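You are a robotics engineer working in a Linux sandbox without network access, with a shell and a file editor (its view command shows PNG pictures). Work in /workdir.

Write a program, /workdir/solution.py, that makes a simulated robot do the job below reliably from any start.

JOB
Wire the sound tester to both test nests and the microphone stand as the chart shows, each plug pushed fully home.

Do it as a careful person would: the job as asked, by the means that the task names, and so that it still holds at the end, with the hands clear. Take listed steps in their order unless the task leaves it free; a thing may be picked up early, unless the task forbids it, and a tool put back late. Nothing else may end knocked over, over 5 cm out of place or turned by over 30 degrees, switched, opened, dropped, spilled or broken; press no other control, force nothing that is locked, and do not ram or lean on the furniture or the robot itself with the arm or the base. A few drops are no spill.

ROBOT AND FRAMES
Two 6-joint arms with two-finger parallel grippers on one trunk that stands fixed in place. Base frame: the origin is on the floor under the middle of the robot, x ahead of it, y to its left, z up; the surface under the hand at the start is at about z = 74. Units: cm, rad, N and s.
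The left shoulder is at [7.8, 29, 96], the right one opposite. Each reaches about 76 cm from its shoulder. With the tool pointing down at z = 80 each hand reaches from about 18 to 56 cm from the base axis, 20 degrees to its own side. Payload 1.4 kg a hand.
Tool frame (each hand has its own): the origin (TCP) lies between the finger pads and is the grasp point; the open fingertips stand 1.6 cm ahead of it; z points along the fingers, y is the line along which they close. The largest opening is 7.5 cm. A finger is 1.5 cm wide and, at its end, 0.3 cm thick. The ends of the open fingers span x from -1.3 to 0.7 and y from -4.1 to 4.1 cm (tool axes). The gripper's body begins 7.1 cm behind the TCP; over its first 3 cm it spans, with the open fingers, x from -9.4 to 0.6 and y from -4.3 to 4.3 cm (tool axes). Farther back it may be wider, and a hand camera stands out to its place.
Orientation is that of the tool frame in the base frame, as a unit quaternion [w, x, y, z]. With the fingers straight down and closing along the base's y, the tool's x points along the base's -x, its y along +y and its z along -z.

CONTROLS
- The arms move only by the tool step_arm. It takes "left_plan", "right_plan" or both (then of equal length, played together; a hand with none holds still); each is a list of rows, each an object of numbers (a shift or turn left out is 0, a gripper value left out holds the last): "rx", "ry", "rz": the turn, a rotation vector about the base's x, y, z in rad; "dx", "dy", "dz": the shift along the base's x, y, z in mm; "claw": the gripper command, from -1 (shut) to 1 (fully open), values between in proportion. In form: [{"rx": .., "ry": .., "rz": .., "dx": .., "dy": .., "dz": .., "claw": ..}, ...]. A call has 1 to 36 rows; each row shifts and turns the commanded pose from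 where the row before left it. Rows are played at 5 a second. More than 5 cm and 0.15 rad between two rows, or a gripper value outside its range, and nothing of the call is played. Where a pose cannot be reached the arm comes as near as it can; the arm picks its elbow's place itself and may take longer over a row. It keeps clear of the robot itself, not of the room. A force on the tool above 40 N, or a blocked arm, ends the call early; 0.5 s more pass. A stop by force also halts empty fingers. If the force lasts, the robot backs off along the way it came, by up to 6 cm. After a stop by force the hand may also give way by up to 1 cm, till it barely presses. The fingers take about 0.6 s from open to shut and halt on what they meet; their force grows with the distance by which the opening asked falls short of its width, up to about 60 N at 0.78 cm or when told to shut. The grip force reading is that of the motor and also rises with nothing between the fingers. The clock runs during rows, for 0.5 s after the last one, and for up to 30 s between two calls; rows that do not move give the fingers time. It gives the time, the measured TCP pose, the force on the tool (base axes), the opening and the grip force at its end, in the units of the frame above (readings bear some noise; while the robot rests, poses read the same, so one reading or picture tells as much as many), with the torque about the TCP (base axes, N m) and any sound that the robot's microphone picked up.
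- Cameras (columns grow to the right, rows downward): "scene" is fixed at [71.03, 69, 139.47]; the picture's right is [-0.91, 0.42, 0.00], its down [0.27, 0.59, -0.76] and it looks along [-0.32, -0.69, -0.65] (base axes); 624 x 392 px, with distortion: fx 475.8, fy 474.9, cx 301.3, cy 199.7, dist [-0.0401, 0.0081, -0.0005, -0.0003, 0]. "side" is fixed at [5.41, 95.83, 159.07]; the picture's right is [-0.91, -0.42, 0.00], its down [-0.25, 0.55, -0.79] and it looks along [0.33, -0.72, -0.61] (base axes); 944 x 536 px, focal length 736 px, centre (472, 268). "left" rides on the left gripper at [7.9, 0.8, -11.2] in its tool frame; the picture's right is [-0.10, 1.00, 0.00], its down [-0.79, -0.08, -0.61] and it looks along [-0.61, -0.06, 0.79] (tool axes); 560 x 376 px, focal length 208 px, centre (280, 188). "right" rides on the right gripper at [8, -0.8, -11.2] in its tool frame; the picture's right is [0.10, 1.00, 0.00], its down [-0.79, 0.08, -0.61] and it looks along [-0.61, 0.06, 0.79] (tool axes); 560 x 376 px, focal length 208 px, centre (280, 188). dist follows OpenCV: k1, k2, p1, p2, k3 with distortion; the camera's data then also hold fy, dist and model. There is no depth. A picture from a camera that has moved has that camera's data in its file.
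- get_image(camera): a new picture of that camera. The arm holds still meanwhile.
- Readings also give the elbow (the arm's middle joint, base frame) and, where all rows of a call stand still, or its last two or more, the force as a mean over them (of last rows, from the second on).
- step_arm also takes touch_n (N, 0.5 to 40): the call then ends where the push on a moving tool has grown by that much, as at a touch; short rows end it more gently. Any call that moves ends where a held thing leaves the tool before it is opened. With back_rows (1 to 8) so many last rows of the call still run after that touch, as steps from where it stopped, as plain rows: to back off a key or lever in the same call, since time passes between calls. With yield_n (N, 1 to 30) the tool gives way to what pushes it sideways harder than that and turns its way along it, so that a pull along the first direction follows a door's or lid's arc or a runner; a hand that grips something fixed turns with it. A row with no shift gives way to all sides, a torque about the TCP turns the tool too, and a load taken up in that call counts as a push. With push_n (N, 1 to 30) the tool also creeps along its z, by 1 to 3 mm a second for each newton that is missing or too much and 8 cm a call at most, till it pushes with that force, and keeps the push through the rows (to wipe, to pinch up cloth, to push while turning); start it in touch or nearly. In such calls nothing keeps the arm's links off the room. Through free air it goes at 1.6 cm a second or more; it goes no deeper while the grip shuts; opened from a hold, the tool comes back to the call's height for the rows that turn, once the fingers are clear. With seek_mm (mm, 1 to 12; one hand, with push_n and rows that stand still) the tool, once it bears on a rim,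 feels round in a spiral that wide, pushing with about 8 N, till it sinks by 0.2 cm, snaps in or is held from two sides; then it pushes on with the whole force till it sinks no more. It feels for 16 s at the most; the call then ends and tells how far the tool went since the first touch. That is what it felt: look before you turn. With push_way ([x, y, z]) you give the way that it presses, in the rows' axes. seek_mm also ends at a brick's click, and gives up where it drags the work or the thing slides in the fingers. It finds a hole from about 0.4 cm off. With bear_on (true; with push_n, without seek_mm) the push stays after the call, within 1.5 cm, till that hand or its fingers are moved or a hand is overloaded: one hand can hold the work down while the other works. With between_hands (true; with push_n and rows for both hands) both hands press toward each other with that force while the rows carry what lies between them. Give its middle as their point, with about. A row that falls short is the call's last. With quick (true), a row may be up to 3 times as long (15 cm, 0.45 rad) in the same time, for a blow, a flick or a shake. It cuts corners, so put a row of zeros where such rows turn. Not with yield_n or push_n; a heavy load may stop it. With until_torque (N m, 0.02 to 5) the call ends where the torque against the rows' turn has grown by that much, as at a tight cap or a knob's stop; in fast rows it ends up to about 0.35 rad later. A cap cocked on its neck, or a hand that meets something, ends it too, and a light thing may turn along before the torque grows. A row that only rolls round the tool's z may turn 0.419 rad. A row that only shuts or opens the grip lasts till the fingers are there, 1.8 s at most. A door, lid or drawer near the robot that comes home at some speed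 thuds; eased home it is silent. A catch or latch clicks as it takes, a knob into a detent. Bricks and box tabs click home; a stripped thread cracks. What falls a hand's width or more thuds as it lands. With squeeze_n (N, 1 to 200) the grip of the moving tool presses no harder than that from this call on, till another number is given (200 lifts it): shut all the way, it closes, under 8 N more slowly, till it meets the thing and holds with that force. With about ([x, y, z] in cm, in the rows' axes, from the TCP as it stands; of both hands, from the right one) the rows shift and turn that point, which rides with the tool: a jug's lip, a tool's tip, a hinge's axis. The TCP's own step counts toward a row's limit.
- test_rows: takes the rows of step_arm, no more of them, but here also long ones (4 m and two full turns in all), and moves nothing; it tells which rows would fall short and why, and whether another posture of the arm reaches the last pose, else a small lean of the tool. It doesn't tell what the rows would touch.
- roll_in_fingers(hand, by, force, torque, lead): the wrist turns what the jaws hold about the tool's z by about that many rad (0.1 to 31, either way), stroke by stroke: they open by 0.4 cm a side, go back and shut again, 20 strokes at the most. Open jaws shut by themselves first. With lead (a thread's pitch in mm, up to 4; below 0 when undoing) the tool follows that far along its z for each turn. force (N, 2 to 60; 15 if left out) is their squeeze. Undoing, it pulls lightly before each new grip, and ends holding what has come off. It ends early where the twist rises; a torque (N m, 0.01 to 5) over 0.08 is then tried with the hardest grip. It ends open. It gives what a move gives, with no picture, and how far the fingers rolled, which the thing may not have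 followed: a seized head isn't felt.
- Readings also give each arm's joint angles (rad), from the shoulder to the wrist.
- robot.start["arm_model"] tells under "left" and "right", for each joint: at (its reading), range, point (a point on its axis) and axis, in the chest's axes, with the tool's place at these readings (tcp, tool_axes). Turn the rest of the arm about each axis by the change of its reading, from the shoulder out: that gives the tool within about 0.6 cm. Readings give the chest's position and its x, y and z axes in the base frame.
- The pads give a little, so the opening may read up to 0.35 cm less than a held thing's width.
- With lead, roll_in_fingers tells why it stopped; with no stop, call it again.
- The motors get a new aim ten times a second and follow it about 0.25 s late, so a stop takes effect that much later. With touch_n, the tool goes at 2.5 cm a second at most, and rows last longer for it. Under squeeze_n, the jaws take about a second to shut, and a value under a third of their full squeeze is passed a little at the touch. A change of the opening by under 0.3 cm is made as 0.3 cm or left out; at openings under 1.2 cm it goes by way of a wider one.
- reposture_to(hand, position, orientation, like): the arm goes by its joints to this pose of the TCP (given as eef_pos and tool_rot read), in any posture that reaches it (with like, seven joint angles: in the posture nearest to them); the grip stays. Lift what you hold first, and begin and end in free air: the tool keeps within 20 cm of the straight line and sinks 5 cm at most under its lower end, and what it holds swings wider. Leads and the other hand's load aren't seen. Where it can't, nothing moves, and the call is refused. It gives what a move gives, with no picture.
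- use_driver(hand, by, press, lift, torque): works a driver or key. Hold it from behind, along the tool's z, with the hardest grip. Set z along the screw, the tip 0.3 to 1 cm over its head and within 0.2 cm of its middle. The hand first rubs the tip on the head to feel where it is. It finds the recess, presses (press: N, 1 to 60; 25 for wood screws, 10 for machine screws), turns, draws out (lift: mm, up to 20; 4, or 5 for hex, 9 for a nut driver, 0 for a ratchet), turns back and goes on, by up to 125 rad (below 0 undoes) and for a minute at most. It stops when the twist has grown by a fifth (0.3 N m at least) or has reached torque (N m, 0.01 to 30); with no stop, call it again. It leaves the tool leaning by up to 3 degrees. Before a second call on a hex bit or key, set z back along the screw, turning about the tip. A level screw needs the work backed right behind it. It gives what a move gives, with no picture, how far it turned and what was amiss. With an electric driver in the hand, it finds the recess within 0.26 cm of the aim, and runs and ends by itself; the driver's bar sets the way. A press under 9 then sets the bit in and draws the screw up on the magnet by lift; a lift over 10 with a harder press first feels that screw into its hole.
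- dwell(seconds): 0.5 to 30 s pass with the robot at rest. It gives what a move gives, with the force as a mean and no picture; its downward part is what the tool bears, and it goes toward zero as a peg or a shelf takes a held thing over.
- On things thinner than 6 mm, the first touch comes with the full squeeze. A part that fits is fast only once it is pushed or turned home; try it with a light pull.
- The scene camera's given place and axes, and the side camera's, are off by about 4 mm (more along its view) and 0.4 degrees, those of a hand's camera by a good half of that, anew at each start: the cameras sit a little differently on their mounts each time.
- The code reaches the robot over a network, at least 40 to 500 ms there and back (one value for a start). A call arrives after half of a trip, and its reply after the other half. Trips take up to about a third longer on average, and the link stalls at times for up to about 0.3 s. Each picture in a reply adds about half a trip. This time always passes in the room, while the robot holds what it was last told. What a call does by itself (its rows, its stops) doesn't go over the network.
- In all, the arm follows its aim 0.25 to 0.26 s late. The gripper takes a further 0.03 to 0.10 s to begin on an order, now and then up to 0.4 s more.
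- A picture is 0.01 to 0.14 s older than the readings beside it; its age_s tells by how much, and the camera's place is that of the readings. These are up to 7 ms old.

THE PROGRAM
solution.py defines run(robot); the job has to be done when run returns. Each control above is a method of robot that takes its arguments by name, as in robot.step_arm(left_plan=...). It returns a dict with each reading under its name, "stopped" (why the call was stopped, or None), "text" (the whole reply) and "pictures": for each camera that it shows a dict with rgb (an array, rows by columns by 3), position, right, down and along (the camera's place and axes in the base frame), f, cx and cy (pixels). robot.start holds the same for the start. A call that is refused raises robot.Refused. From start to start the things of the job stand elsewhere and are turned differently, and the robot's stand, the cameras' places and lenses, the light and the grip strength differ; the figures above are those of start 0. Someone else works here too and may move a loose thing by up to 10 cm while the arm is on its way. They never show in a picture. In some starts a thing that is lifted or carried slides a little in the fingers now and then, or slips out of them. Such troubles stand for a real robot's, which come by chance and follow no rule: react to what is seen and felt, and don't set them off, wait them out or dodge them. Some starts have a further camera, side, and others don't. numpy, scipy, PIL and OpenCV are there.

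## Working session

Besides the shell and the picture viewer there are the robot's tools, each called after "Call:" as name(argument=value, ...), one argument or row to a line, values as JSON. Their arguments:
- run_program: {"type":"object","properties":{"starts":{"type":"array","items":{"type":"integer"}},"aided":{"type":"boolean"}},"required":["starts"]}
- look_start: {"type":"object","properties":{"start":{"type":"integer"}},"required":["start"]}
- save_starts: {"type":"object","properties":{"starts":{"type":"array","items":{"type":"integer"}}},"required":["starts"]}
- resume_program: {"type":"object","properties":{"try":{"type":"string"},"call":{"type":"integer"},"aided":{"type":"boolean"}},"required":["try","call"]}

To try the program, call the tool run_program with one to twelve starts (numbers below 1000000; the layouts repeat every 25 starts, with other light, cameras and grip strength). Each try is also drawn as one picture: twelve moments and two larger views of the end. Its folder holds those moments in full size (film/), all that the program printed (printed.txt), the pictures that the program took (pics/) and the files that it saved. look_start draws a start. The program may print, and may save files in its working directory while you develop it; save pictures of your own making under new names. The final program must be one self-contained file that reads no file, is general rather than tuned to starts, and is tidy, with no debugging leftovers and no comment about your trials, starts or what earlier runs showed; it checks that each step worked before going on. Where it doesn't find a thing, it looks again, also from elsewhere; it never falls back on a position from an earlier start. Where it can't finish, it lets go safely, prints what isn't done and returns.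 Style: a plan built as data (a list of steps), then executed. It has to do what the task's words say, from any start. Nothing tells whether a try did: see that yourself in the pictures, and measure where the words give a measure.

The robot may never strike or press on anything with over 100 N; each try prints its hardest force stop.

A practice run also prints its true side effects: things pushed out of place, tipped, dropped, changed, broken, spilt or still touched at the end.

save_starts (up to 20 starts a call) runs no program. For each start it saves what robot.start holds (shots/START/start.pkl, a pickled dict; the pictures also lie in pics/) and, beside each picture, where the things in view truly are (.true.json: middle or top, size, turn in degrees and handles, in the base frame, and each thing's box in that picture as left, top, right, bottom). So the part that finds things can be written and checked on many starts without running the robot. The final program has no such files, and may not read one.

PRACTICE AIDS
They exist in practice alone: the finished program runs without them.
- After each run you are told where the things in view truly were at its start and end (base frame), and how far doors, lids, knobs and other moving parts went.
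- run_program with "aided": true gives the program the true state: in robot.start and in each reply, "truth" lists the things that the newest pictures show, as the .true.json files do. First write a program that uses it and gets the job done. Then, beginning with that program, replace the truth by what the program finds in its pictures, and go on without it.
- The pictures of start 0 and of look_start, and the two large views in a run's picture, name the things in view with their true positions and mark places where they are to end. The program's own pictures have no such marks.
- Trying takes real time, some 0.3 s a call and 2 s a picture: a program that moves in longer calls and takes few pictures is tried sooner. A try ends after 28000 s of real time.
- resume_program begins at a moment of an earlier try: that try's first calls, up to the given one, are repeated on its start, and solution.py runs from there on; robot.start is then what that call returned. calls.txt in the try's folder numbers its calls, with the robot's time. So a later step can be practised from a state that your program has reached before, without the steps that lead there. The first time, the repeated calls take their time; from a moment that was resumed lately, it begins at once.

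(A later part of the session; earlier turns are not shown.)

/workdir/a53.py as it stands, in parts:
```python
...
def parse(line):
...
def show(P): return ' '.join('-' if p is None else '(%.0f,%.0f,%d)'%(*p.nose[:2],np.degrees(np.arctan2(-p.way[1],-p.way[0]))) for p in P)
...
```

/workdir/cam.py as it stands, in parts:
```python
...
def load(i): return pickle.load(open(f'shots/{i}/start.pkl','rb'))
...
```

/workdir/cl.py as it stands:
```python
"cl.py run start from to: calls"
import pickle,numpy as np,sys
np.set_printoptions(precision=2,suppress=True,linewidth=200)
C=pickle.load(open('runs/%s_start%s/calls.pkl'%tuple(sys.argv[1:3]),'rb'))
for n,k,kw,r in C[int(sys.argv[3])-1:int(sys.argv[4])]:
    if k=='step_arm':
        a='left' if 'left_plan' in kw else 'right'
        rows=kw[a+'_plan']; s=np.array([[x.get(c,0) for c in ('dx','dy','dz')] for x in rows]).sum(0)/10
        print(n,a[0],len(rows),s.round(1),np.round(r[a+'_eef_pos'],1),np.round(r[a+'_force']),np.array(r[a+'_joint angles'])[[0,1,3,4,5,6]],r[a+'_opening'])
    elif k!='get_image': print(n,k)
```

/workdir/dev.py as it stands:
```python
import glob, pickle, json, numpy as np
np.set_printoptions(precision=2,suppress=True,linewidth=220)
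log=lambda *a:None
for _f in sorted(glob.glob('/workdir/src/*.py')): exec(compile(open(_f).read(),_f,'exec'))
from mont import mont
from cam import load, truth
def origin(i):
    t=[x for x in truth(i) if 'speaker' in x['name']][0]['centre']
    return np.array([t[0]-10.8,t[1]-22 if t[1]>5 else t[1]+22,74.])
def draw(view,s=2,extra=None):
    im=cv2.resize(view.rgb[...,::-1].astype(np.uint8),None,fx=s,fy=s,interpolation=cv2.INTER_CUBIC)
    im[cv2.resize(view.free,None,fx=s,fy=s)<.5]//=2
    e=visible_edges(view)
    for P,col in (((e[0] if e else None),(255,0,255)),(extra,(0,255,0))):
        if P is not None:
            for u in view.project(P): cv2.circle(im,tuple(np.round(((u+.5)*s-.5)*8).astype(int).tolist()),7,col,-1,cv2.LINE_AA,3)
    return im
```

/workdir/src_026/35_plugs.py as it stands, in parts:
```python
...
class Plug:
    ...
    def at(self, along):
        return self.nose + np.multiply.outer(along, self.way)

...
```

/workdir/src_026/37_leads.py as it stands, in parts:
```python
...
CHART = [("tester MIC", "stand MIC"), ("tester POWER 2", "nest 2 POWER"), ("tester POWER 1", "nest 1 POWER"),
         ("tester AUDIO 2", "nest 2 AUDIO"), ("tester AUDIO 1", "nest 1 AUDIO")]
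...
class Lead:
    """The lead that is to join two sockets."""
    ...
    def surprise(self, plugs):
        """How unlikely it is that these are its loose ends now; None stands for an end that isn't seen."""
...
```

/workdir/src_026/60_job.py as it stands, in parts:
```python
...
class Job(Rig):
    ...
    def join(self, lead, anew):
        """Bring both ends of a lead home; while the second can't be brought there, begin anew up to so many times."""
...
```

```bash
cd /workdir; python3 - <<'E'
import pickle,glob
K=pickle.load(open('runs/026_start305/keep.pkl','rb'))
k=[k for k in K if k['n']==438][0]
for t in k['truth']:
    if 'white' in t['name']: print(t)
print([d for d in sorted(glob.glob('runs/*/keep.pkl'))][::12])
E
grep -n "CABLE_LENGTH" src/*.py | cut -c1-120; python3 cl.py 026 320 655 700 | cut -c1-130
```

```text
{'name': 'white lead', 'centre': [52.9, 3.6, 81.1], 'corners': [[56.2, 9.3, 83.0], [46.6, -0.2, 75.8], [49.8, -1.1, 78.5], [57.2, 7.8, 83.3]], 'top_z': 84.8}
{'name': 'white plug', 'centre': [53.0, 1.0, 80.1], 'size': [1.2, 1.2, 5.4], 'yaw': -132.0, 'tilt': 1, 'foot_top_z': [77.4, 82.8]}
{'name': 'white plug', 'centre': [44.2, 0.0, 75.0], 'size': [1.2, 1.2, 5.4], 'yaw': -99.0, 'tilt': 71, 'foot_top_z': [73.5, 76.5]}
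{'name': 'white lead', 'centre': [51.6, 1.2, 81.4], 'corners': [[47.6, 6.4, 77.2], [42.7, 0.7, 75.7], [55.2, -2.8, 84.0], [56.6, 2.1, 86.4]], 'top_z': 86.5}
{'name': 'white plug', 'centre': [45.7, 6.9, 75.7], 'size': [1.2, 1.2, 5.4], 'yaw': -106.0, 'tilt': 53, 'foot_top_z': [73.6, 77.8]}
{'name': 'white plug', 'centre': [40.4, 1.1, 75.0], 'size': [1.2, 1.2, 5.4], 'yaw': -97.0, 'tilt': 72, 'foot_top_z': [73.4, 76.5]}
['runs/009_start1/keep.pkl', 'runs/012_start3/keep.pkl', 'runs/013_start17/keep.pkl', 'runs/015_start1/keep.pkl', 'runs/016_start40/keep.pkl', 'runs/017_start48/keep.pkl', 'runs/019_start105/keep.pkl', 'runs/023_start204/keep.pkl', 'runs/025_start214/keep.pkl', 'runs/026_start322/keep.pkl']
src/35_plugs.py:8:BODY_LENGTH, RELIEF_LENGTH, CABLE_LENGTH = 3.0, 1.0, 34.0
src/37_leads.py:28:                   default=0) / CABLE_LENGTH
655 l 16 [-0.4  0.2 -0.6] [53.   5.9 78.7] [-13.   7.  24.] [ 0.47  0.74  2.   -0.61  1.57  0.03] 1.08
656 l 16 [ 0.1 -0.  -0.3] [53.   5.9 78.4] [-14.   8.  25.] [ 0.47  0.75  2.   -0.62  1.57  0.03] 1.08
657 l 16 [-1.   0.5 -1. ] [53.3  5.8 79.3] [1. 0. 3.] [ 0.47  0.73  1.98 -0.56  1.57  0.04] 1.08
658 l 11 [0.2 0.3 1.2] [53.4  5.9 79.5] [ 3. -2. -2.] [ 0.46  0.73  2.01 -0.65  1.56  0.03] 1.08
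659 l 6 [ 3.2 -2.2  5.8] [53.4  5.6 79.6] [-5.  4. -2.] [ 0.47  0.73  2.01 -0.65  1.57  0.04] 1.08
660 l 5 [ 1.4 -0.   3.2] [53.6  5.8 79.7] [-6.  3. -5.] [ 0.47  0.73  2.01 -0.65  1.57  0.04] 1.08
661 l 5 [ 0.8 -0.7  3.2] [53.7  5.7 79.8] [ -3.   0. -11.] [ 0.47  0.73  2.01 -0.65  1.57  0.04] 1.08
662 l 5 [ 0.9 -0.   3.3] [53.8  5.8 79.9] [ -5.   2. -13.] [ 0.47  0.73  2.01 -0.65  1.56  0.03] 1.08
663 l 16 [ 0.2 -0.8  3.4] [58.9  4.8 91. ] [-2.  3. -5.] [ 0.45  0.63  1.94 -0.8   1.6   0.01] 1.08
664 l 15 [ -7.5   3.2 -15.2] [53.   5.7 82.9] [ 3. -2. -2.] [ 0.47  0.62  2.   -0.51  1.57  0.03] 1.08
665 l 6 [ 0.9 -0.   2.6] [52.8  5.9 84.1] [-0.  0. -2.] [ 0.47  0.58  2.   -0.46  1.57  0.02] 1.08
666 l 19 [-15.8   0.8  -8.2] [45.7  6.6 80.1] [7. 5. 5.] [0.54 0.8  1.41 0.7  1.72 0.58] 1.08
667 reposture_to
668 l 15 [-12.7  -5.8  -3.3] [44.7  4.2 80.7] [17. 12.  7.] [0.67 0.85 1.32 0.76 1.86 0.22] 1.08
669 reposture_to
670 l 4 [0. 0. 0.] [46.   5.  80.9] [2. 2. 0.] [0.66 0.85 1.31 0.74 1.91 0.21] 2.04
671 l 4 [1.9 0.4 2.1] [46.4  5.2 81.4] [ 1.  1. -2.] [0.65 0.85 1.29 0.75 1.93 0.21] 2.34
672 reposture_to
673 reposture_to
674 l 12 [-12.4  10.2  14.1] [34.7 15.4 95.1] [ 4. -2.  1.] [0.39 0.49 1.37 1.44 1.53 0.43] 2.37
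676 r 10 [ 7.6 19.3 -5. ] [ 34.  -19.3  92.8] [-4. -1. -2.] [0.3  0.3  1.69 1.18 1.55 0.36] 2.4
678 r 11 [ -8.2 -19.6   5.1] [ 25.6 -38.4  97.4] [ 0.  0. -2.] [-0.39 -0.12  1.95  1.24  1.57 -0.05] 2.4
679 l 8 [  5.8 -10.2  -9.4] [40.2  5.7 86.7] [-6.  5. -0.] [0.54 0.96 0.91 1.41 1.51 0.56] 2.37
681 l 5 [-6.  -2.6  0.1] [33.9  3.2 85.5] [ 5. -2. -1.] [0.66 0.8  1.24 1.25 1.5  0.68] 2.37
683 l 22 [ 8.   1.9 -6.1] [41.9  4.4 81.1] [1. 1. 2.] [ 0.68  0.98  1.06  1.15  1.56 -0.74] 2.37
685 l 5 [ 0.1  0.5 -4. ] [42.2  4.8 77.4] [-1. -0.  2.] [ 0.67  1.03  1.11  1.05  1.55 -0.74] 2.37
686 l 3 [-0.8 -0.3 -0.1] [41.9  4.5 77.3] [-1.  0.  2.] [ 0.68  1.03  1.11  1.05  1.55 -0.74] 2.37
687 l 3 [ 0.4  0.1 -0.2] [41.9  4.6 77.2] [0. 1. 2.] [ 0.68  1.04  1.11  1.05  1.55 -0.74] 2.37
688 l 7 [-0.4  0.2 -2.5] [41.8  4.6 75.6] [-2.  2.  6.] [ 0.68  1.06  1.13  1.01  1.55 -0.74] 2.37
689 l 3 [ 0.4 -0.3  1.6] [41.8  4.6 75.7] [-0. -0.  4.] [ 0.68  1.06  1.13  1.01  1.55 -0.74] 2.37
690 l 4 [0. 0. 0.] [41.8  4.6 75.7] [-1.  1. -0.] [ 0.68  1.06  1.13  1.01  1.56 -0.74] 1.08
691 l 9 [ 0.3 -0.2  8.4] [41.5  5.1 81.8] [-0.  0. -2.] [ 0.68  0.99  1.02  1.22  1.56 -0.74] 1.08
692 l 20 [ 1.2 -7.3 24.5] [ 42.9  -2.5 106.7] [ 3. -2.  0.] [0.71 0.3  1.31 0.7  1.55 0.02] 1.08
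693 l 8 [-3.  -0.2  8.1] [ 40.2  -2.9 114.9] [ 2. -2.  3.] [0.75 0.12 1.35 0.63 1.54 0.03] 1.08
694 l 8 [-2.6  0.5  9. ] [ 37.5  -2.8 122.9] [ 1. -1. -2.] [ 0.8  -0.01  1.32  0.57  1.57  0.02] 1.08
695 l 11 [ -6.5   0.2 -13.8] [ 31.5  -2.6 111.2] [ 2. -2.  2.] [ 0.9  -0.08  1.64  0.63  1.54  0.03] 1.08
696 l 29 [ -0.5  19.1 -34.8] [30.4 16.4 77. ] [0. 0. 1.] [ 0.54  0.53  2.06  0.59  1.56 -0.23] 1.08
697 l 4 [-0.6 -0.8 -1.1] [30.1 16.2 75.9] [1. 1. 2.] [ 0.55  0.57  2.06  0.56  1.55 -0.23] 1.08
698 l 4 [0. 0. 0.] [30.1 16.1 75.9] [0. 1. 1.] [ 0.55  0.57  2.06  0.56  1.55 -0.23] 2.4
699 l 7 [1.1 0.3 8.4] [30.1 16.4 83. ] [-1.  1. -2.] [ 0.54  0.41  1.97  0.83  1.55 -0.24] 2.4
700 l 13 [ 3.4 -1.3 11.7] [34.1 15.2 95.5] [-4.  2. -2.] [0.4  0.47 1.38 1.45 1.51 0.42] 2.4
```

```bash
cd /workdir; cat > a54.py <<'E'
"labelled moves of white plugs between surveys -> tmp/moves.pkl"
from a53 import *
out=[]
for d in sorted(glob.glob('runs/01[1-9]_start*')+glob.glob('runs/02[36]_start*')):
    try: txt=open(d+'/out.txt').read(); K=pickle.load(open(d+'/keep.pkl','rb'))
    except: continue
    if 'n' not in K[0] or 'o' not in K[0]: continue
    S=[]; ev=''
    for l in txt.split('\n'):
        if l.startswith('== '): ev=l.split(' t=')[0][3:]
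        if 'SETBACK' in l or 'hoist' in l: ev+=' !'
        if not(l.startswith('  survey') and ' #' in l): continue
        try: A=[P for k,P in parse(l) if k=='white']
        except: continue
        n=int(l.split(' #')[1].split()[0]); nv=int(l.split()[1]); ids={}
        for k in [k for k in K if k['n']<=n][-nv:]:
            W=[t for t in k['truth'] if 'white' in t['name']]
            if len(W)==6: ids={i:np.array(W[j]['centre'])-k['o'] for i,j in enumerate((1,2,4,5))}
        lab={}
        if ids and len(A)==2:
            for p in [p for P in A for p in P if p and p.score>0]:
                c=p.at(-1.3); i=min(ids,key=lambda i:np.linalg.norm((ids[i]-c)[:2]))
                if np.linalg.norm((ids[i]-c)[:2])<2.5: lab[i]=(p.nose,p.way,p.score)
            if len(lab)!=sum(map(len,A)): lab={}
        S.append((n,lab,ev)); ev=''
    for (n0,a,_),(n1,b,ev) in zip(S,S[1:]):
        if a and b and set(b)<=set(a): out.append((d[5:],n1,ev,a,b))
pickle.dump(out,open('tmp/moves.pkl','wb')); print(len(out))
E
python3 a54.py; cat > a55.py <<'E'
from a53 import *
M=pickle.load(open('tmp/moves.pkl','rb'))
def P(x): return Plug('white',*x)
def gaps(surprise):
  R=[]
  for d,n,ev,a,b in M:
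    ids=sorted(b); leads=[Lead(CHART[3]),Lead(CHART[4])]
    for j,l in enumerate(leads): l.loose=[P(a[i]) for i in ids if i//2==j]
    k=len(leads[0].loose); best={}
    for perm in itertools.permutations(ids):
        cost=surprise(leads[0],[P(b[i]) for i in perm[:k]])+surprise(leads[1],[P(b[i]) for i in perm[k:]])
        right=len({i//2 for i in perm[:k]})==1 and len({i//2 for i in perm[k:]})==1 and (len(ids)!=2 or perm==tuple(ids))
        best[right]=min(best.get(right,99),cost)
    R.append((best[False]-best[True],d,n,ev,' | '.join(show([P(a[i]) for i in ids if i//2==j]) for j in (0,1)),' | '.join(show([P(b[i]) for i in ids if i//2==j]) for j in (0,1))))
  return sorted(R)
if __name__=='__main__':
  R=gaps(Lead.surprise)
  for r in R[:26]: print('%.1f %s %d %s: %s -> %s'%r)
  print(np.histogram([r[0] for r in R],[-9,0,1,2,3,4,5,6,8,99])[0],len({r[1] for r in R}))
E
python3 a55.py
```

```text
1007
-2.4 026_start305 438 tester AUDIO 2: (-13,-4,8) | (-24,7,-14) (-26,2,-14) -> (-10,-1,6) | (-8,7,12) (-14,0,1)
-0.6 017_start55 509 tester AUDIO 2: (-13,-4,2) | (-24,7,-14) (-26,2,-14) -> (-11,-2,-2) | (-9,6,10) (-14,0,2)
0.7 016_start46 757 tester AUDIO 2 !: (-20,9,21) (-15,5,-149) | (-21,19,-62) (-20,1,29) -> (-20,9,22) (-17,4,25) | (-11,13,170) (-24,1,122)
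0.8 019_start105 359 tester AUDIO 2: (-13,-4,4) | (-24,7,-14) (-26,2,-14) -> (-11,-2,-1) | (-12,5,0) (-15,-0,-6)
0.9 023_start213 484 tester AUDIO 2: (-23,8,-7) (-23,3,-6) | (-26,-9,19) -> (-19,7,-32) (-20,-0,21) | (-19,-3,7)
0.9 017_start38 1096 nest 1 AUDIO: (-19,12,78) (-16,8,65) | (-20,3,-70) -> (-5,21,48) (-11,17,26) | (-17,7,-54)
1.1 016_start46 610 tester AUDIO 2 !: (-20,9,22) (-17,3,26) | (-22,7,-59) (-19,-3,59) -> (-20,9,21) (-15,5,-149) | (-21,19,-62) (-20,1,29)
2.0 017_start38 797 nest 2 AUDIO: (-23,8,-9) (-19,5,-14) | (-8,-7,38) -> (-20,7,-29) (-13,1,132) | (-16,-14,25)
2.2 017_start59 846 tester AUDIO 2 !: (-19,7,12) (-18,2,11) | (-29,2,16) (-27,-3,17) -> (-19,7,0) (-18,0,18) | (-6,-6,61) (-19,10,82)
2.5 016_start46 435 tester AUDIO 2 !: (-19,8,23) (-17,4,26) | (-24,6,-46) (-22,-6,13) -> (-20,8,25) (-17,4,26) | (-21,19,-91) (-20,-6,51)
2.6 016_start46 476 tester AUDIO 2 !: (-20,8,25) (-17,4,26) | (-21,19,-91) (-20,-6,51) -> (-20,8,25) (-17,4,26) | (-23,6,-13) (-19,-4,34)
2.8 016_start46 525 tester AUDIO 2 !: (-20,8,25) (-17,4,26) | (-23,6,-13) (-19,-4,34) -> (-20,9,23) (-17,3,26) | (-18,7,-92) (-21,-2,14)
2.9 017_start38 711 tester AUDIO 2 !: (-23,8,-7) (-22,3,-21) | (-8,-8,71) (-23,-3,59) -> (-23,8,-10) (-21,3,-2) | (-8,-7,80) (-24,0,66)
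2.9 015_start13 297 tester AUDIO 2 !: (-23,8,-6) (-23,3,-6) | (-27,-4,18) (-26,-9,19) -> (-23,8,-16) (-21,3,-32) | (-16,-13,-8) (-22,-8,-14)
3.0 019_start113 503 tester AUDIO 2 !: (-23,8,-8) (-23,3,-7) | (-27,-4,18) (-26,-9,19) -> (-23,8,-14) (-21,3,-26) | (-16,-13,-8) (-21,-7,-18)
3.0 011_start3 532 nest 1 AUDIO: (-22,3,-16) | (-20,1,-26) (-22,-4,-24) -> (-22,8,-29) | (-20,1,-22) (-22,-4,-24)
3.1 017_start38 487 tester AUDIO 2 !: (-23,8,-6) (-23,3,-6) | (-27,-4,18) (-26,-9,18) -> (-23,8,-10) (-21,3,-23) | (-17,-12,-10) (-21,-7,-17)
3.1 011_start3 511 nest 1 AUDIO: (-27,5,12) | (-20,1,-26) (-22,-4,-26) -> (-22,3,-16) | (-20,1,-26) (-22,-4,-24)
3.1 016_start38 416 tester AUDIO 2 !: (-23,8,-7) (-23,3,-7) | (-27,-4,18) (-26,-9,18) -> (-23,8,-11) (-22,2,-14) | (-16,-11,-21) (-23,-8,-8)
3.2 016_start46 821 tester AUDIO 1 !: (-20,9,21) (-17,4,26) | (-20,20,-101) (-23,2,128) -> (-10,4,-51) (-23,-1,-8) | (-20,20,-100) (-23,2,127)
3.4 016_start46 396 tester AUDIO 2 !: (-20,8,24) (-17,4,25) | (-19,-1,-31) (-22,-5,-29) -> (-19,8,23) (-17,4,26) | (-24,6,-46) (-22,-6,13)
3.4 019_start112 713 nest 2 AUDIO: (-19,9,-8) (-19,5,-8) | (-22,-2,0) -> (-19,10,-14) (-19,4,-20) | (-18,-16,38)
3.5 017_start32 383 tester AUDIO 2: (-26,12,-9) (-27,7,-9) | (-26,-4,10) (-25,-9,10) -> (-26,12,-9) (-27,7,-9) | (-21,20,-57) (-25,-9,34)
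3.5 017_start38 648 tester AUDIO 2 !: (-23,8,-10) (-21,3,-23) | (-17,-12,-10) (-21,-7,-17) -> (-23,8,-7) (-22,3,-21) | (-8,-8,71) (-23,-3,59)
3.6 016_start32 719 tester AUDIO 2 !: (-26,12,-8) (-27,7,-8) | (-25,2,0) (-25,-9,10) -> (-26,12,-9) (-27,7,-9) | (-16,7,-93) (-20,-8,25)
3.6 014_start3 338 nest 1 AUDIO: (-27,5,11) | (-20,1,-26) (-22,-4,-24) -> (-22,4,-16) | (-20,1,-25) (-22,-4,-25)
[  2   4   2   7  12  24  14 197 745] 98
```

```bash
cd /workdir && wc -l src/* && cat mk.sh && cat src/60_job.py
```

```text
   47 src/10_base.py
   91 src/20_view.py
  203 src/30_station.py
  212 src/35_plugs.py
  115 src/37_leads.py
  177 src/40_arm.py
  132 src/50_motion.py
   80 src/55_grips.py
  288 src/58_insertion.py
  373 src/60_job.py
 1718 total
#!/bin/bash
# mk.sh [d]  -> solution.py (d: with the logging lines)
cd /workdir
if [ -n "$1" ]; then cat src/*.py exp/dbg.py > solution.py; else cat src/*.py | grep -v '#D$' > solution.py; fi
python3 -m py_compile solution.py && wc -l solution.py


# ---------------------------------------------------------------- the job

LOOKOUTS = [(-19, 14, 21), (-19, -20, 21), (-14, -3, 17), (-24, -3, 18), (-16, 28, 19), (-16, -35, 19)]
TRIES = 5  # in a row for one end of a lead


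class Job(Rig):
    def __init__(self, robot):
        super().__init__(robot)
        self.leads = [Lead(sockets) for sockets in CHART]
        self.views = []  # of the bench as it is now
        self.busy = None  # the arm that is down among the leads
        self.refuge = None  # where the plug that it holds can be laid down
        self.fixed_cameras = [name for name in robot.start["pictures"] if name not in HANDS]

    # ------------------------------------------------------------ getting about

    def travel(self, arm, p, R, opening=OPEN):
        """Take a hand to a pose over the top of everything, after clearing the other out of its way."""
        other = self.arms[arm.side > 0]
        if arm.side * (min(p[1], arm.pose[0][1], key=lambda y: arm.side * y) - other.pose[0][1]) < 30:
            self.park(other)
        now, axes = arm.pose
        floor = ground_height(now) + 14
        self.move(arm, *[(now + UP * (floor - now[2]), axes)] * int(now[2] < floor - 2),
                  *[(p + UP * (14 - p[2]), R)] * int(p[2] < 12), (p, R), opening=opening)

    def park(self, arm):
        p = arm.from_base(np.array([24.0, arm.side * 38, BENCH + 24]))
        now, axes = arm.pose
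        if np.linalg.norm(now - p) > 3:
            self.move(arm, (now + UP * max(14 - now[2], 0), axes), (p, tool_axes(arm.errors[9] + arm.side * 0.3, 0)))

    def arms_near(self, point):
        return sorted(self.arms, key=lambda arm: abs(wrap(arm.bearing(point) - arm.errors[9])))

    def look_from(self, place, pitches=(-0.1, 0.1, 0.3), arm=None):
        p = np.array(place, float)
        arm = arm or self.arms_near(p)[0]
        poses = [(p, tool_axes(0, pitch)) for pitch in pitches]
        self.travel(arm, *next((pose for pose in poses if arm.reaches(pose)), poses[-1]))
        return self.look(arm)

    # ------------------------------------------------------------ finding things

    def locate_station(self):
        pictures = self.robot.start["pictures"]
        for arm in self.arms:
            arm.fit_mount(pictures[arm.name])
        for reach in (None, 24, 36):
            if reach:
                for arm in self.arms:
                    self.move(arm, (np.array([reach, arm.side * (60 - reach), BENCH + 24]), tool_axes(0, 0.2)))
                pictures = {name: self.picture(name) for name in pictures}
            views = [View(pictures[name]) for name in self.fixed_cameras]
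            views += [arm.own_view(pictures[arm.name]) for arm in self.arms]
            base = next((base for base in map(find_station, views) if base is not None), None)
            if base is not None:
                self.views = []
                for arm in self.arms:
                    arm.errors[6:] = base
                    self.views.append(arm.own_view(pictures[arm.name]))
                    arm.locate(self.views[-1])
                self.follow_leads([plug for view in self.views for plug in find_plugs(view)])
                return True
        return False

    def calibrate(self, arm):
        """Learn the arm's errors from a view of the station with the hand held as for plugging."""
        y = (arm.from_base(np.array([45.0, arm.side * 18, 0]))[1] - 3 + arm.side * 14) / 2
        self.travel(arm, np.array([-9, y, 16.0]), tool_axes(0, 1.0), opening=7.5)
        arm.fit_mount(self.picture(arm.name))
        return self.look(arm).quality > PLACED or self.look_from((-14, y, 17), (0.5,), arm).quality > PLACED

    def follow_leads(self, plugs, colours=()):
        """Update the leads of each colour that is seen in full, and of these colours anyway; gives the former."""
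        whole = set()
        for colour in PLUG_RADIUS:
            leads = [lead for lead in self.leads if lead.colour == colour]
            shares = share_out(leads, distinct(plug for plug in plugs if plug.colour == colour)[:6])
            if all(plug and plug.score > SURE for share in shares for plug in share):
                whole.add(colour)
            if colour in whole or colour in colours:
                for lead, share in zip(leads, shares):
                    lead.loose = [new or old and replace(old, score=0.0) for old, new in zip(lead.loose, share)]
        return whole

    def survey(self, *wanted):
        """Look over the bench, from more and more places, till the loose ends of the wanted leads are found."""
        colours, plugs, self.views = {lead.colour for lead in wanted}, [], []
        for place in sorted(LOOKOUTS[:2], key=lambda place: abs(place[1] - wanted[0].place[1])) + LOOKOUTS[2:]:
            self.views.append(self.look_from(place))
            plugs += find_plugs(self.views[-1])
            if colours <= self.follow_leads(plugs):
                break
        else:
            self.follow_leads(plugs, colours)
        log('  survey', len(self.views), [round(v.quality, 2) for v in self.views], check_leads(self))  #D

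    def inspect(self, lead, end):
        """Look at a lying plug from both sides, as a stiff cable may hold its rear up."""
        plug = lead.loose[end]
        above = np.r_[plug.middle[:2], 12.0]
        arm = self.arms_near(above)[0]
        places = [np.minimum(above + [2, 0, 0] + aside * plug.aside, [-13, 99, 99]) for aside in (-10, 10)]
        places.sort(key=lambda place: np.linalg.norm(place - arm.pose[0]))
        views = [self.look_from(place, arm=arm) for place in places]
        sightings = [sighting(view, plug) for view in views]
        if all(sightings):
            lead.loose[end] = in_depth(views, sightings)
        self.views += views
        log('   inspect', [round(v.quality, 2) for v in views], [bool(s) for s in sightings], check_plug(lead.loose[end]))  #D

    def emptied(self, lead):
        """Those of the lead's seated sockets that look empty from two sides."""
        empty = list(lead.seated)
        for aside in (0, 5):
            if empty:
                view = self.look_from((-12, lead.place[1] - aside * np.sign(lead.place[1]), 13), (0.65,))
                log('  final', lead.sockets, '#%d %.2f' % (SPY.pic, view.quality), [round(hole_contrast(view, s), 2) for s in empty])  #D
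                empty = [socket for socket in empty if view.quality > PLACED and hole_contrast(view, socket) > 0.42]
        return empty

    def check_sockets(self):
        """If a plug was heard to pop out unbidden, find it and count it as loose again; True if all are still in."""
        lost = [(lead, socket) for lead in self.leads if "pop" in self.heard for socket in self.emptied(lead)]
        for lead, socket in lost:
            lead.seated.remove(socket)
            lead.stuck.discard(socket)
            lead.loose.append(None)
        return not lost

    # ------------------------------------------------------------ handling plugs

    @property
    def seated(self):
        return [socket for lead in self.leads for socket in lead.seated]

    def begin_handling(self, arm, p, R):
        self.park(self.arms[arm.side > 0])
        self.travel(arm, p, R)
        self.busy = arm

    def touch_down(self, arm, p, R, opening):
        """Feel for the bench with the fingertips, then rise to the pose if that is higher."""
        low = p - max(p[2] + (FINGER[:2] @ R[2]).min() - 0.1, 0) * UP
        self.move(arm, (p + 1.3 * UP, R), speed=2, within=0.15, opening=opening)
        self.press(arm, [(low + height * UP, R) for height in (0.9, 0.6, 0.3, 0.0, -0.25)], [0, 0, 0, 1, 3])
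        log('    contact', arm.pose[0] - low, SPY.last[arm.name + '_force'], 'rise %.2f open %.2f' % (p[2] - low[2], arm.opening))  #D
        if np.linalg.norm((arm.pose[0] - p).clip([-np.inf, -np.inf, 0])) > 0.9:
            raise Setback("the fingers can't get down to the plug")
        if p[2] > arm.pose[0][2] + 0.35:
            self.move(arm, (p - 0.1 * UP, R), speed=0.3, free=False)
        else:
            self.press(arm, [arm.pose], [1])

    def pick(self, arm, grip, lead, end):
        """Take an end of a lead from where it lies, and lift it."""
        p, R = grip.pose(lead.loose[end])
        self.begin_handling(arm, p + 5 * UP, R)
        plug = sighting(self.look(arm), lead.loose[end])
        if not plug or not grip.fits(arm, plug, self.seated, 0.01):
            raise Setback("the plug isn't where it was")
        lead.loose[end] = plug
        log('    above', check_plug(plug), 'crowd %.2f' % crowding(self.views, plug))  #D
        room = 1.1 if crowding(self.views, plug) < 0.08 else 0.4
        self.touch_down(arm, *grip.pose(plug), 2 * PLUG_RADIUS[plug.colour] + room)
        self.take_hold(arm, in_fingers(plug, *arm.pose))
        p, R = arm.pose
        self.move(arm, (p + 7 * UP, R), speed=1.5)
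        arm.check_hold()

    def put_down(self, arm, spot):
        """Lay the held plug on a spot, and rise."""
        x, y, _ = -spot.way * np.sign(arm.held.way[0])
        R = tool_axes(np.arctan2(y, x), 0)
        p = spot.middle - R @ arm.held.middle
        p[2] = max(FINGER[0, 2], arm.held.tip[2] + 0.3, arm.held.at(-4)[2] + 0.3) + 0.2
        self.move(arm, (p + 5 * UP, R), (p + UP, R), speed=2)
        self.press(arm, [(p + height * UP, R) for height in (0.5, 0.0)], [0, 0])
        self.let_go(arm)
        self.move(arm, (p + 7 * UP, R), speed=2, free=False)

    def arms_for(self, socket):
        """The arms that can work at a socket, the nearer first."""
        near, far = self.arms_near(socket_place(socket))
        work = Socket(self, far, socket)
        return [near, far] if abs(wrap(work.bearing - far.errors[9])) < 0.68 and work.in_reach() else [near]

    def spot_for(self, lead, plug, arm, pin_ahead, next_arm):
        """Where an arm can lay down a plug so that the next can take it from straight above; None if nowhere."""
        return next((spot for spot in free_spots(self.views, lead, plug)[:2000]
                     if Grip(0, pin_ahead).fits(arm, spot, self.seated)
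                     and Grip(0).fits(next_arm, spot, self.seated, 0.25)), None)

    def ways_to_fetch(self, lead, socket):
        """The ways to take up a loose end of the lead for the socket, the best first."""
        arms, side = self.arms_for(socket), np.sign(socket_place(socket)[1] - lead.place[1])

        def cost(way):
            earlier = [old for old in lead.tried if np.linalg.norm(old.place - way.place) < 1.5]
            return (6 * max(crowding(self.views, lead.loose[way.end]), 0.1) - 0.03 * side * way.place[1]
                    + abs(way.grip.pitch + 0.05) + 0.4 * (way.arm is not arms[0]) + 2 * (not way.onward)
                    + way.grip.pin_ahead + sum(1 + 4 * ((old.arm, old.grip) == (way.arm, way.grip)) for old in earlier))

        return sorted((Fetch(end, arm, grip, plug.middle, arm in arms and not grip.pin_ahead and grip.pitch < 0.4)
                       for (end, plug), arm, grip in itertools.product(enumerate(lead.loose), self.arms, GRIPS)
                       if plug and plug.score > 0 and grip.fits(arm, plug, self.seated, 0.1)), key=cost)

    def advance(self, lead):
        """Get one more end of the lead home, or at least to a better place; False if none can be taken up."""
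        self.survey(lead)
        y = np.mean([plug.middle[1] for plug in lead.loose if plug] or lead.place[1])
        socket = min(set(lead.sockets) - set(lead.seated), key=lambda name: abs(socket_place(name)[1] - y))
        log('== %s t=%.0f' % (socket, SPY.time), 'crowd', np.array([crowding(self.views, p) for p in lead.loose if p]))  #D
        ways = self.ways_to_fetch(lead, socket)
        for way in ways[:8]:
            spot = self.spot_for(lead, lead.loose[way.end], way.arm, way.grip.pin_ahead, self.arms_for(socket)[0])
            if way.onward or spot:
                break
        else:
            return False
        stranded = bool(lead.tried) and len({way.end for way in ways}) < len(lead.loose)
        lead.tried.append(way)
        self.inspect(lead, way.end)
        log('   roll' if way.onward else '   relocate', way.arm.name, '%.1f' % way.grip.pitch, way.grip.pin_ahead, check_plug(lead.loose[way.end]), *(['->', spot.nose, spot.way] if spot and not way.onward else []))  #D
        self.refuge = spot or lead.loose[way.end]
        self.pick(way.arm, way.grip, lead, way.end)
        lead.loose[way.end] = self.refuge
        if stranded and lead.hoists < 3 and not way.grip.pin_ahead:
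            self.refuge = clearing(self.views, lead, way.arm)
            log('   TEXT hoist', self.refuge.nose)  #D
            self.hoist(way.arm, lead)
        elif way.onward and way.arm.held.middle[2] < 1.5:
            work = Socket(self, way.arm, socket)
            if not work.has_slant:
                work.give_slant(lead, y, self.seated)
            work.approach()
            lead.failures[socket] += 1
            if not work.plug_in(lead.failures[socket] - 1):
                lead.stuck.add(socket)
            lead.failures[socket] = 0
            lead.seated.append(socket)
            del lead.loose[way.end]
            way.arm.held = None
            work.retreat()
        else:
            self.put_down(way.arm, self.refuge)
        return True

    def hoist(self, arm, lead):
        """Lift a lead clear of everything by its held end, and lay it on the open bench."""
        lead.hoists += 1
        lead.loose = [self.refuge, None]
        for pose in hoisting(arm, self.refuge):
            self.move(arm, pose, speed=2)
        self.put_down(arm, self.refuge)

    def lay_out_anew(self, lead):
        """Unplug and hoist a lead whose other end is out of sight or reach."""
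        socket = lead.seated[0]
        arm = self.arms_for(socket)[0]
        self.refuge = clearing(self.views, lead, arm)
        log('== unplug', socket, self.refuge.nose)  #D
        self.begin_handling(arm, socket_place(socket) + [-14, 0, 9], tool_axes(0, 0.5))
        Socket(self, arm, socket).unplug()
        lead.seated, lead.stuck = [], set()
        self.hoist(arm, lead)

    def rise(self, arm):
        p, R = arm.pose
        self.move(arm, (p + UP * max(ground_height(p, 4.0) + 8 - p[2], 0), R), speed=1, free=False)

    def recover(self):
        """Free the busy hand, lay down what it still holds, and bring each command back in step with its arm."""
        def works(action, *details):
            try:
                action(arm, *details)
            except (Setback, self.robot.Refused) as trouble:
                print(f"{arm.name} arm: {trouble}")
                log('   TEXT recover', action.__name__, trouble)  #D
                return False
            return True

        for arm in self.arms:
            if arm is self.busy:
                if not works(self.rise) or arm.holds():
                    works(self.back_out)
                if arm.holds():
                    works(self.put_down, self.refuge)
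                works(self.let_go)
                works(self.rise)
            works(self.settle)

    def attempt(self, action, lead):
        """Do something to a lead, and recover from a setback in it; False if there was no way to begin."""
        self.busy = None
        try:
            return action(lead)
        except Setback as trouble:
            print(f"{lead.colour} lead: {trouble}")
            log('   SETBACK', trouble)  #D
            self.recover()
            return True

    def persist(self, lead):
        """Advance a lead till it is joined, or till an end has had all its tries."""
        for ends in (2, 1):
            for _ in range(TRIES):
                if len(lead.loose) != ends or not self.attempt(self.advance, lead):
                    break

    def join(self, lead, anew):
        """Bring both ends of a lead home; while the second can't be brought there, begin anew up to so many times."""
        self.persist(lead)
        for _ in range(anew):
            if lead.loose and lead.seated:
                self.attempt(self.lay_out_anew, lead)
                self.persist(lead)
        return not lead.loose and not lead.stuck

    def find_leads(self):
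        self.survey(*self.leads)
        return True

    def clear(self, arm):
        self.park(arm)
        return arm.held is None


# ---------------------------------------------------------------- the plan

@dataclass
class Step:
    what: str
    action: partial  # tells whether it has worked
    vital: bool = False


def make_plan(job):
    def wiring(anew):
        return [*[Step("join {} to {}".format(*lead.sockets), partial(job.join, lead, anew)) for lead in job.leads],
                Step("have all plugs stay in their sockets", partial(job.check_sockets))]

    return [
        Step("find the tester", partial(job.locate_station), vital=True),
        *[Step(f"calibrate the {arm.name} arm", partial(job.calibrate, arm)) for arm in job.arms],
        Step("find the leads", partial(job.find_leads)),
        *wiring(anew=2),
        *wiring(anew=1),  # the later rounds only make up for what is missing
        *wiring(anew=0),
        *[Step(f"take the {arm.name} hand clear", partial(job.clear, arm)) for arm in job.arms],
    ]


def run(robot):
    robot = spy(robot)  #D
    job, done = Job(robot), {}
    for step in make_plan(job):
        try:
            done[step.what] = step.action()
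        except (Setback, robot.Refused) as trouble:
            print(f"{step.what}: {trouble}")
            log('   SETBACK', step.what, trouble)  #D
            done[step.what] = False
            job.recover()
        if step.vital and not done[step.what]:
            break
    missing = [what for what, worked in done.items() if not worked]
    print("Not done: " + "; ".join(missing) if missing else "All leads are plugged in.")
    finish(job)  #D
```

```bash
cd /workdir && cat src/10_base.py src/37_leads.py src/55_grips.py
```

```text
import itertools
import re
from dataclasses import dataclass, replace
from functools import partial

import cv2
import numpy as np
from scipy import ndimage
from scipy.spatial.transform import Rotation

HANDS = ("left", "right")
UP = np.array([0.0, 0.0, 1.0])


class Setback(Exception):
    """A step didn't work and has to be tried afresh."""


class Stopped(Setback):
    """A move ended before its last row."""


def turn(vector):
    return cv2.Rodrigues(np.asarray(vector, float))[0]


def turn_between(start, end):
    return Rotation.from_matrix(end @ start.T).as_rotvec()


def unit(v):
    return v / np.maximum(np.linalg.norm(v, axis=-1, keepdims=True), 1e-9)


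def wrap(angle):
    return (angle + np.pi) % (2 * np.pi) - np.pi


def heading(angle):
    return np.array([np.cos(angle), np.sin(angle), 0.0])


def tool_axes(yaw, pitch):
    """Fingers down, leant forward by pitch, then turned about the vertical by yaw."""
    return turn([0, 0, yaw]) @ turn([0, -pitch, 0]) @ np.diag([-1.0, 1.0, -1.0])




# ---------------------------------------------------------------- leads

CHART = [("tester MIC", "stand MIC"), ("tester POWER 2", "nest 2 POWER"), ("tester POWER 1", "nest 1 POWER"),
         ("tester AUDIO 2", "nest 2 AUDIO"), ("tester AUDIO 1", "nest 1 AUDIO")]
SURE = 0.62  # score of a plug that is surely one


class Lead:
    """The lead that is to join two sockets."""

    def __init__(self, sockets):
        self.sockets, self.colour = sockets, SOCKETS[sockets[0]][2]
        self.place = np.mean([socket_place(name) for name in sockets], 0)
        self.loose = [None, None]  # its unplugged ends, as last seen
        self.seated = []
        self.stuck = set()  # the sockets in which an end stands without having snapped in
        self.tried = []  # the ways in which its ends have been taken up
        self.failures = dict.fromkeys(sockets, 0)  # at getting an end into each socket
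        self.hoists = 0
        self.blocked = []  # the places on the boxes' edges at which an end wouldn't tilt

    def strain(self, plug):
        """How far this end would be from a seated one, as a share of the cable's length."""
        length = BODY_LENGTH + RELIEF_LENGTH
        return max([np.linalg.norm(socket_place(name) + UP * length - plug.at(-length)) for name in self.seated],
                   default=0) / CABLE_LENGTH

    def edges(self, socket, seated):
        """Places at which to tilt an end, the best first: near its socket, and clear of plugs and blocked places."""
        def gaps(y, places):
            return np.abs([place[1] - y for place in places])

        def cost(edge):
            y = edge[1]
            barred = (abs(y - self.place[1]) > 18 or any(gaps(y, map(socket_place, self.seated)) > 25.3)
                      or any(gaps(y, map(socket_place, seated)) < 2.2))
            return barred, abs(y - socket_place(socket)[1]) + 5 * np.maximum(6 - gaps(y, self.blocked), 0).sum()

        return sorted((np.array([FRONT, y, high[2]]) for low, high, _ in BODIES.values()
                       for y in np.arange(low[1] + 1.3, high[1] - 1.25, 0.05)), key=cost)

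    def sides(self, edge, y):
        """From how far aside to bring an end to an edge in one try after another, if the lead lies at this y."""
        gap = (socket_place(self.seated[0])[1] if self.seated else y) - edge[1]
        away = np.clip(23 - abs(gap), 0, 9) if self.seated else 9
        return np.copysign(1, gap) * np.array([0, 9, -away, 9])

    def surprise(self, plugs):
        """How unlikely it is that these are its loose ends now; None stands for an end that isn't seen."""
        def rarity(*gaps):
            return np.log1p(sum(np.sum(np.square(gap)) for gap in gaps))

        def relation(a, b):
            axes = np.array([a.way, a.aside])
            return np.r_[axes @ (b.middle - a.middle), 3 * axes @ b.way]

        doubt = moved = 0
        for old, new in zip(self.loose, plugs):
            if new is None:
                doubt += 8
            else:
                doubt += 10 * max(0.75 - new.score, 0) + 10 * (self.strain(new) > 1.1)
                moved += (rarity(new.middle - old.middle, 2 * (new.way - old.way)) if old
                          else rarity((new.middle - self.place)[1] / 15))
        if len(plugs) == 2 and all(plugs):
            if all(self.loose):
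                moved = min(moved, 2.5 + 2 * rarity(relation(*plugs) - relation(*self.loose)))
            else:  # a lead is laid out with its ends side by side
                moved += rarity(np.abs(relation(*plugs)) - [0, 5, 3, 0])
        return doubt + moved


def share_out(leads, plugs):
    """The likeliest sharing of plugs among the loose ends of leads of their colour."""
    def shares(lead):
        picks = set(itertools.permutations([*range(len(plugs)), -1, -1], len(lead.loose)))
        return [(lead.surprise([(plugs + [None])[i] for i in pick]), pick) for pick in sorted(picks)]

    def cost(choice):
        taken = [i for _, pick in choice for i in pick if i >= 0]
        return sum(surprise for surprise, _ in choice) if len(set(taken)) == len(taken) else np.inf

    return [[(plugs + [None])[i] for i in pick] for _, pick in min(itertools.product(*map(shares, leads)), key=cost)]


def distinct(plugs):
    """The best of each set of sightings of one plug."""
    kept = []
    for plug in sorted(plugs, key=lambda plug: -plug.score):
        if all(line_gap(plug.body, other.body) > 0.9 for other in kept):
            kept.append(plug)
    return kept


def clutter(views, points):
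    """For points on the bench: 1 where a lead lies, 0 where it is bare, and a half where no view shows it."""
    least = np.full(np.shape(points)[:-1], 2.0)
    for view in views:
        leads = np.max([paint_map(view, colour) for colour in PLUG_RADIUS], 0)
        least = np.where(view.sees(points), np.minimum(least, sample(leads, view.project(points))), least)
    return np.where(least > 1, 0.5, least)


def beside(plug, alongs, asides):
    """A grid of points around a lying plug."""
    along, aside = (m.reshape(-1, 1) for m in np.meshgrid(alongs, asides))
    return plug.nose + along * plug.way + aside * plug.aside


def crowding(views, plug):
    """How much lies where the fingers have to go."""
    asides = np.outer([-1, 1], PLUG_RADIUS[plug.colour] + np.array([0.5, 0.75, 1.0]))
    return clutter(views, beside(plug, np.linspace(-2.8, -0.2, 9), asides)).mean()


# ---------------------------------------------------------------- grips


@dataclass(frozen=True)
class Grip:
    """A way to take a lying plug from above."""
    pitch: float
    pin_ahead: bool = False

    def pose(self, plug):
        """The tool's pose with the fingers on both sides of the plug, their tips level with its underside."""
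        x, y, _ = plug.way if self.pin_ahead else -plug.way
        R = tool_axes(np.arctan2(y, x), self.pitch)
        p = plug.middle - 1.1 * R[:, 2]
        p[2] = plug.middle[2] - PLUG_RADIUS[plug.colour] - (FINGER[:2] @ R[2]).min() + 0.1
        return p, R

    def fits(self, arm, plug, seated, margin=0.05):
        """Whether the arm can take a plug so, clear of its trunk, the station and the plugs in the seated sockets."""
        p, R = self.pose(plug)
        bulk = arm.bulk(p, R, OPEN)
        ground = ground_height(bulk, 0.6 + 5 * margin, seated)
        return ((self.pitch <= 0 or p[0] > -16) and (bulk[:, 2] > ground + 0.5)[ground > plug.middle[2]].all()
                and arm.reaches((p, R), margin) and arm.reaches((p + 6 * UP, R), 0.01))


GRIPS = [Grip(pitch, pin_ahead) for pin_ahead in (False, True) for pitch in (0.0, -0.3, 0.3, 0.6, 0.9)]


def in_fingers(plug, p, R):
    """A plug in the frame of the tool that has closed on it at this pose."""
    plug = plug.moved(-R.T @ p, R.T)
    way = unit(plug.way * [1, 0, 1])
    return replace(plug, nose=plug.middle * [1, 0, 1] + way * BODY_LENGTH / 2, way=way)


def free_spots(views, lead, plug):
    """Poses on the bench to which a plug can be taken, the best first: clear, and with the cable straight behind."""
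    anchor = socket_place(lead.seated[0]) if lead.seated else plug.at(-14)
    spots, costs = [], []
    for x, y, yaw in itertools.product(np.arange(-26, -13, 1.5), np.arange(-38, 31, 2.0), np.arange(-6, 7) / 4):
        spot = Plug(plug.colour, np.array([x, y, PLUG_RADIUS[plug.colour]]), -heading(yaw), plug.score)
        distance = np.linalg.norm(spot.nose - plug.nose)
        if 3 < distance < 32 and lead.strain(spot) < 0.92:
            bend = wrap(np.arctan2(*(anchor - spot.middle)[1::-1]) - yaw)
            spots.append(spot)
            costs.append(0.1 * distance + 0.05 * abs(y - lead.place[1]) + 0.2 * abs(x + 21) + 0.5 * abs(yaw)
                         + 2 * max(abs(bend) - 0.15, 0) + 0.5 * np.linalg.norm(spot.way - plug.way)
                         + 15 * max(lead.strain(spot) - 0.62, 0))
    areas = np.array([beside(spot, np.arange(-4, 2, 0.4), np.arange(-2.4, 2.5, 0.4)) for spot in spots])
    return [spots[i] for i in np.argsort(costs + 40 * clutter(views, areas).mean(1))]


def hoisting(arm, spot):
    """The poses through which a lead is hoisted till its far end dangles, on the way to a spot for the held end."""
    places = [np.array([x, spot.nose[1] - arm.side * 20, z]) for x, z in ((-10, 34), (-13, 42), (-16, 50), (-22, 38))]
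    return [(place, tool_axes(arm.bearing(place), place[2] / 38)) for place in places]


def clearing(views, lead, arm):
    """The spot at which an arm can lay down one end of a hoisted lead with the most room for the rest."""
    def cost(spot):
        area = spot.nose + np.mgrid[-3:10:0.3, -11:8:0.3, :1].reshape(3, -1).T * [1, arm.side, 1]
        return (not Grip(0).fits(arm, spot, ()), sum(not arm.reaches(pose) for pose in hoisting(arm, spot)),
                clutter(views, area).mean() + 0.002 * abs(area[:, 1].mean() - lead.place[1]))

    return min((Plug(lead.colour, np.array([-24, y, PLUG_RADIUS[lead.colour]]), heading(np.pi - arm.side * 0.8), 1.0)
                for y in range(-34, 30, 2)), key=cost)


@dataclass
class Fetch:
    """A way to take up an end of a lead."""
    end: int
    arm: Arm
    grip: Grip
    place: np.ndarray
    onward: bool  # to the socket; else it is laid down elsewhere, for another grip or the other arm
```

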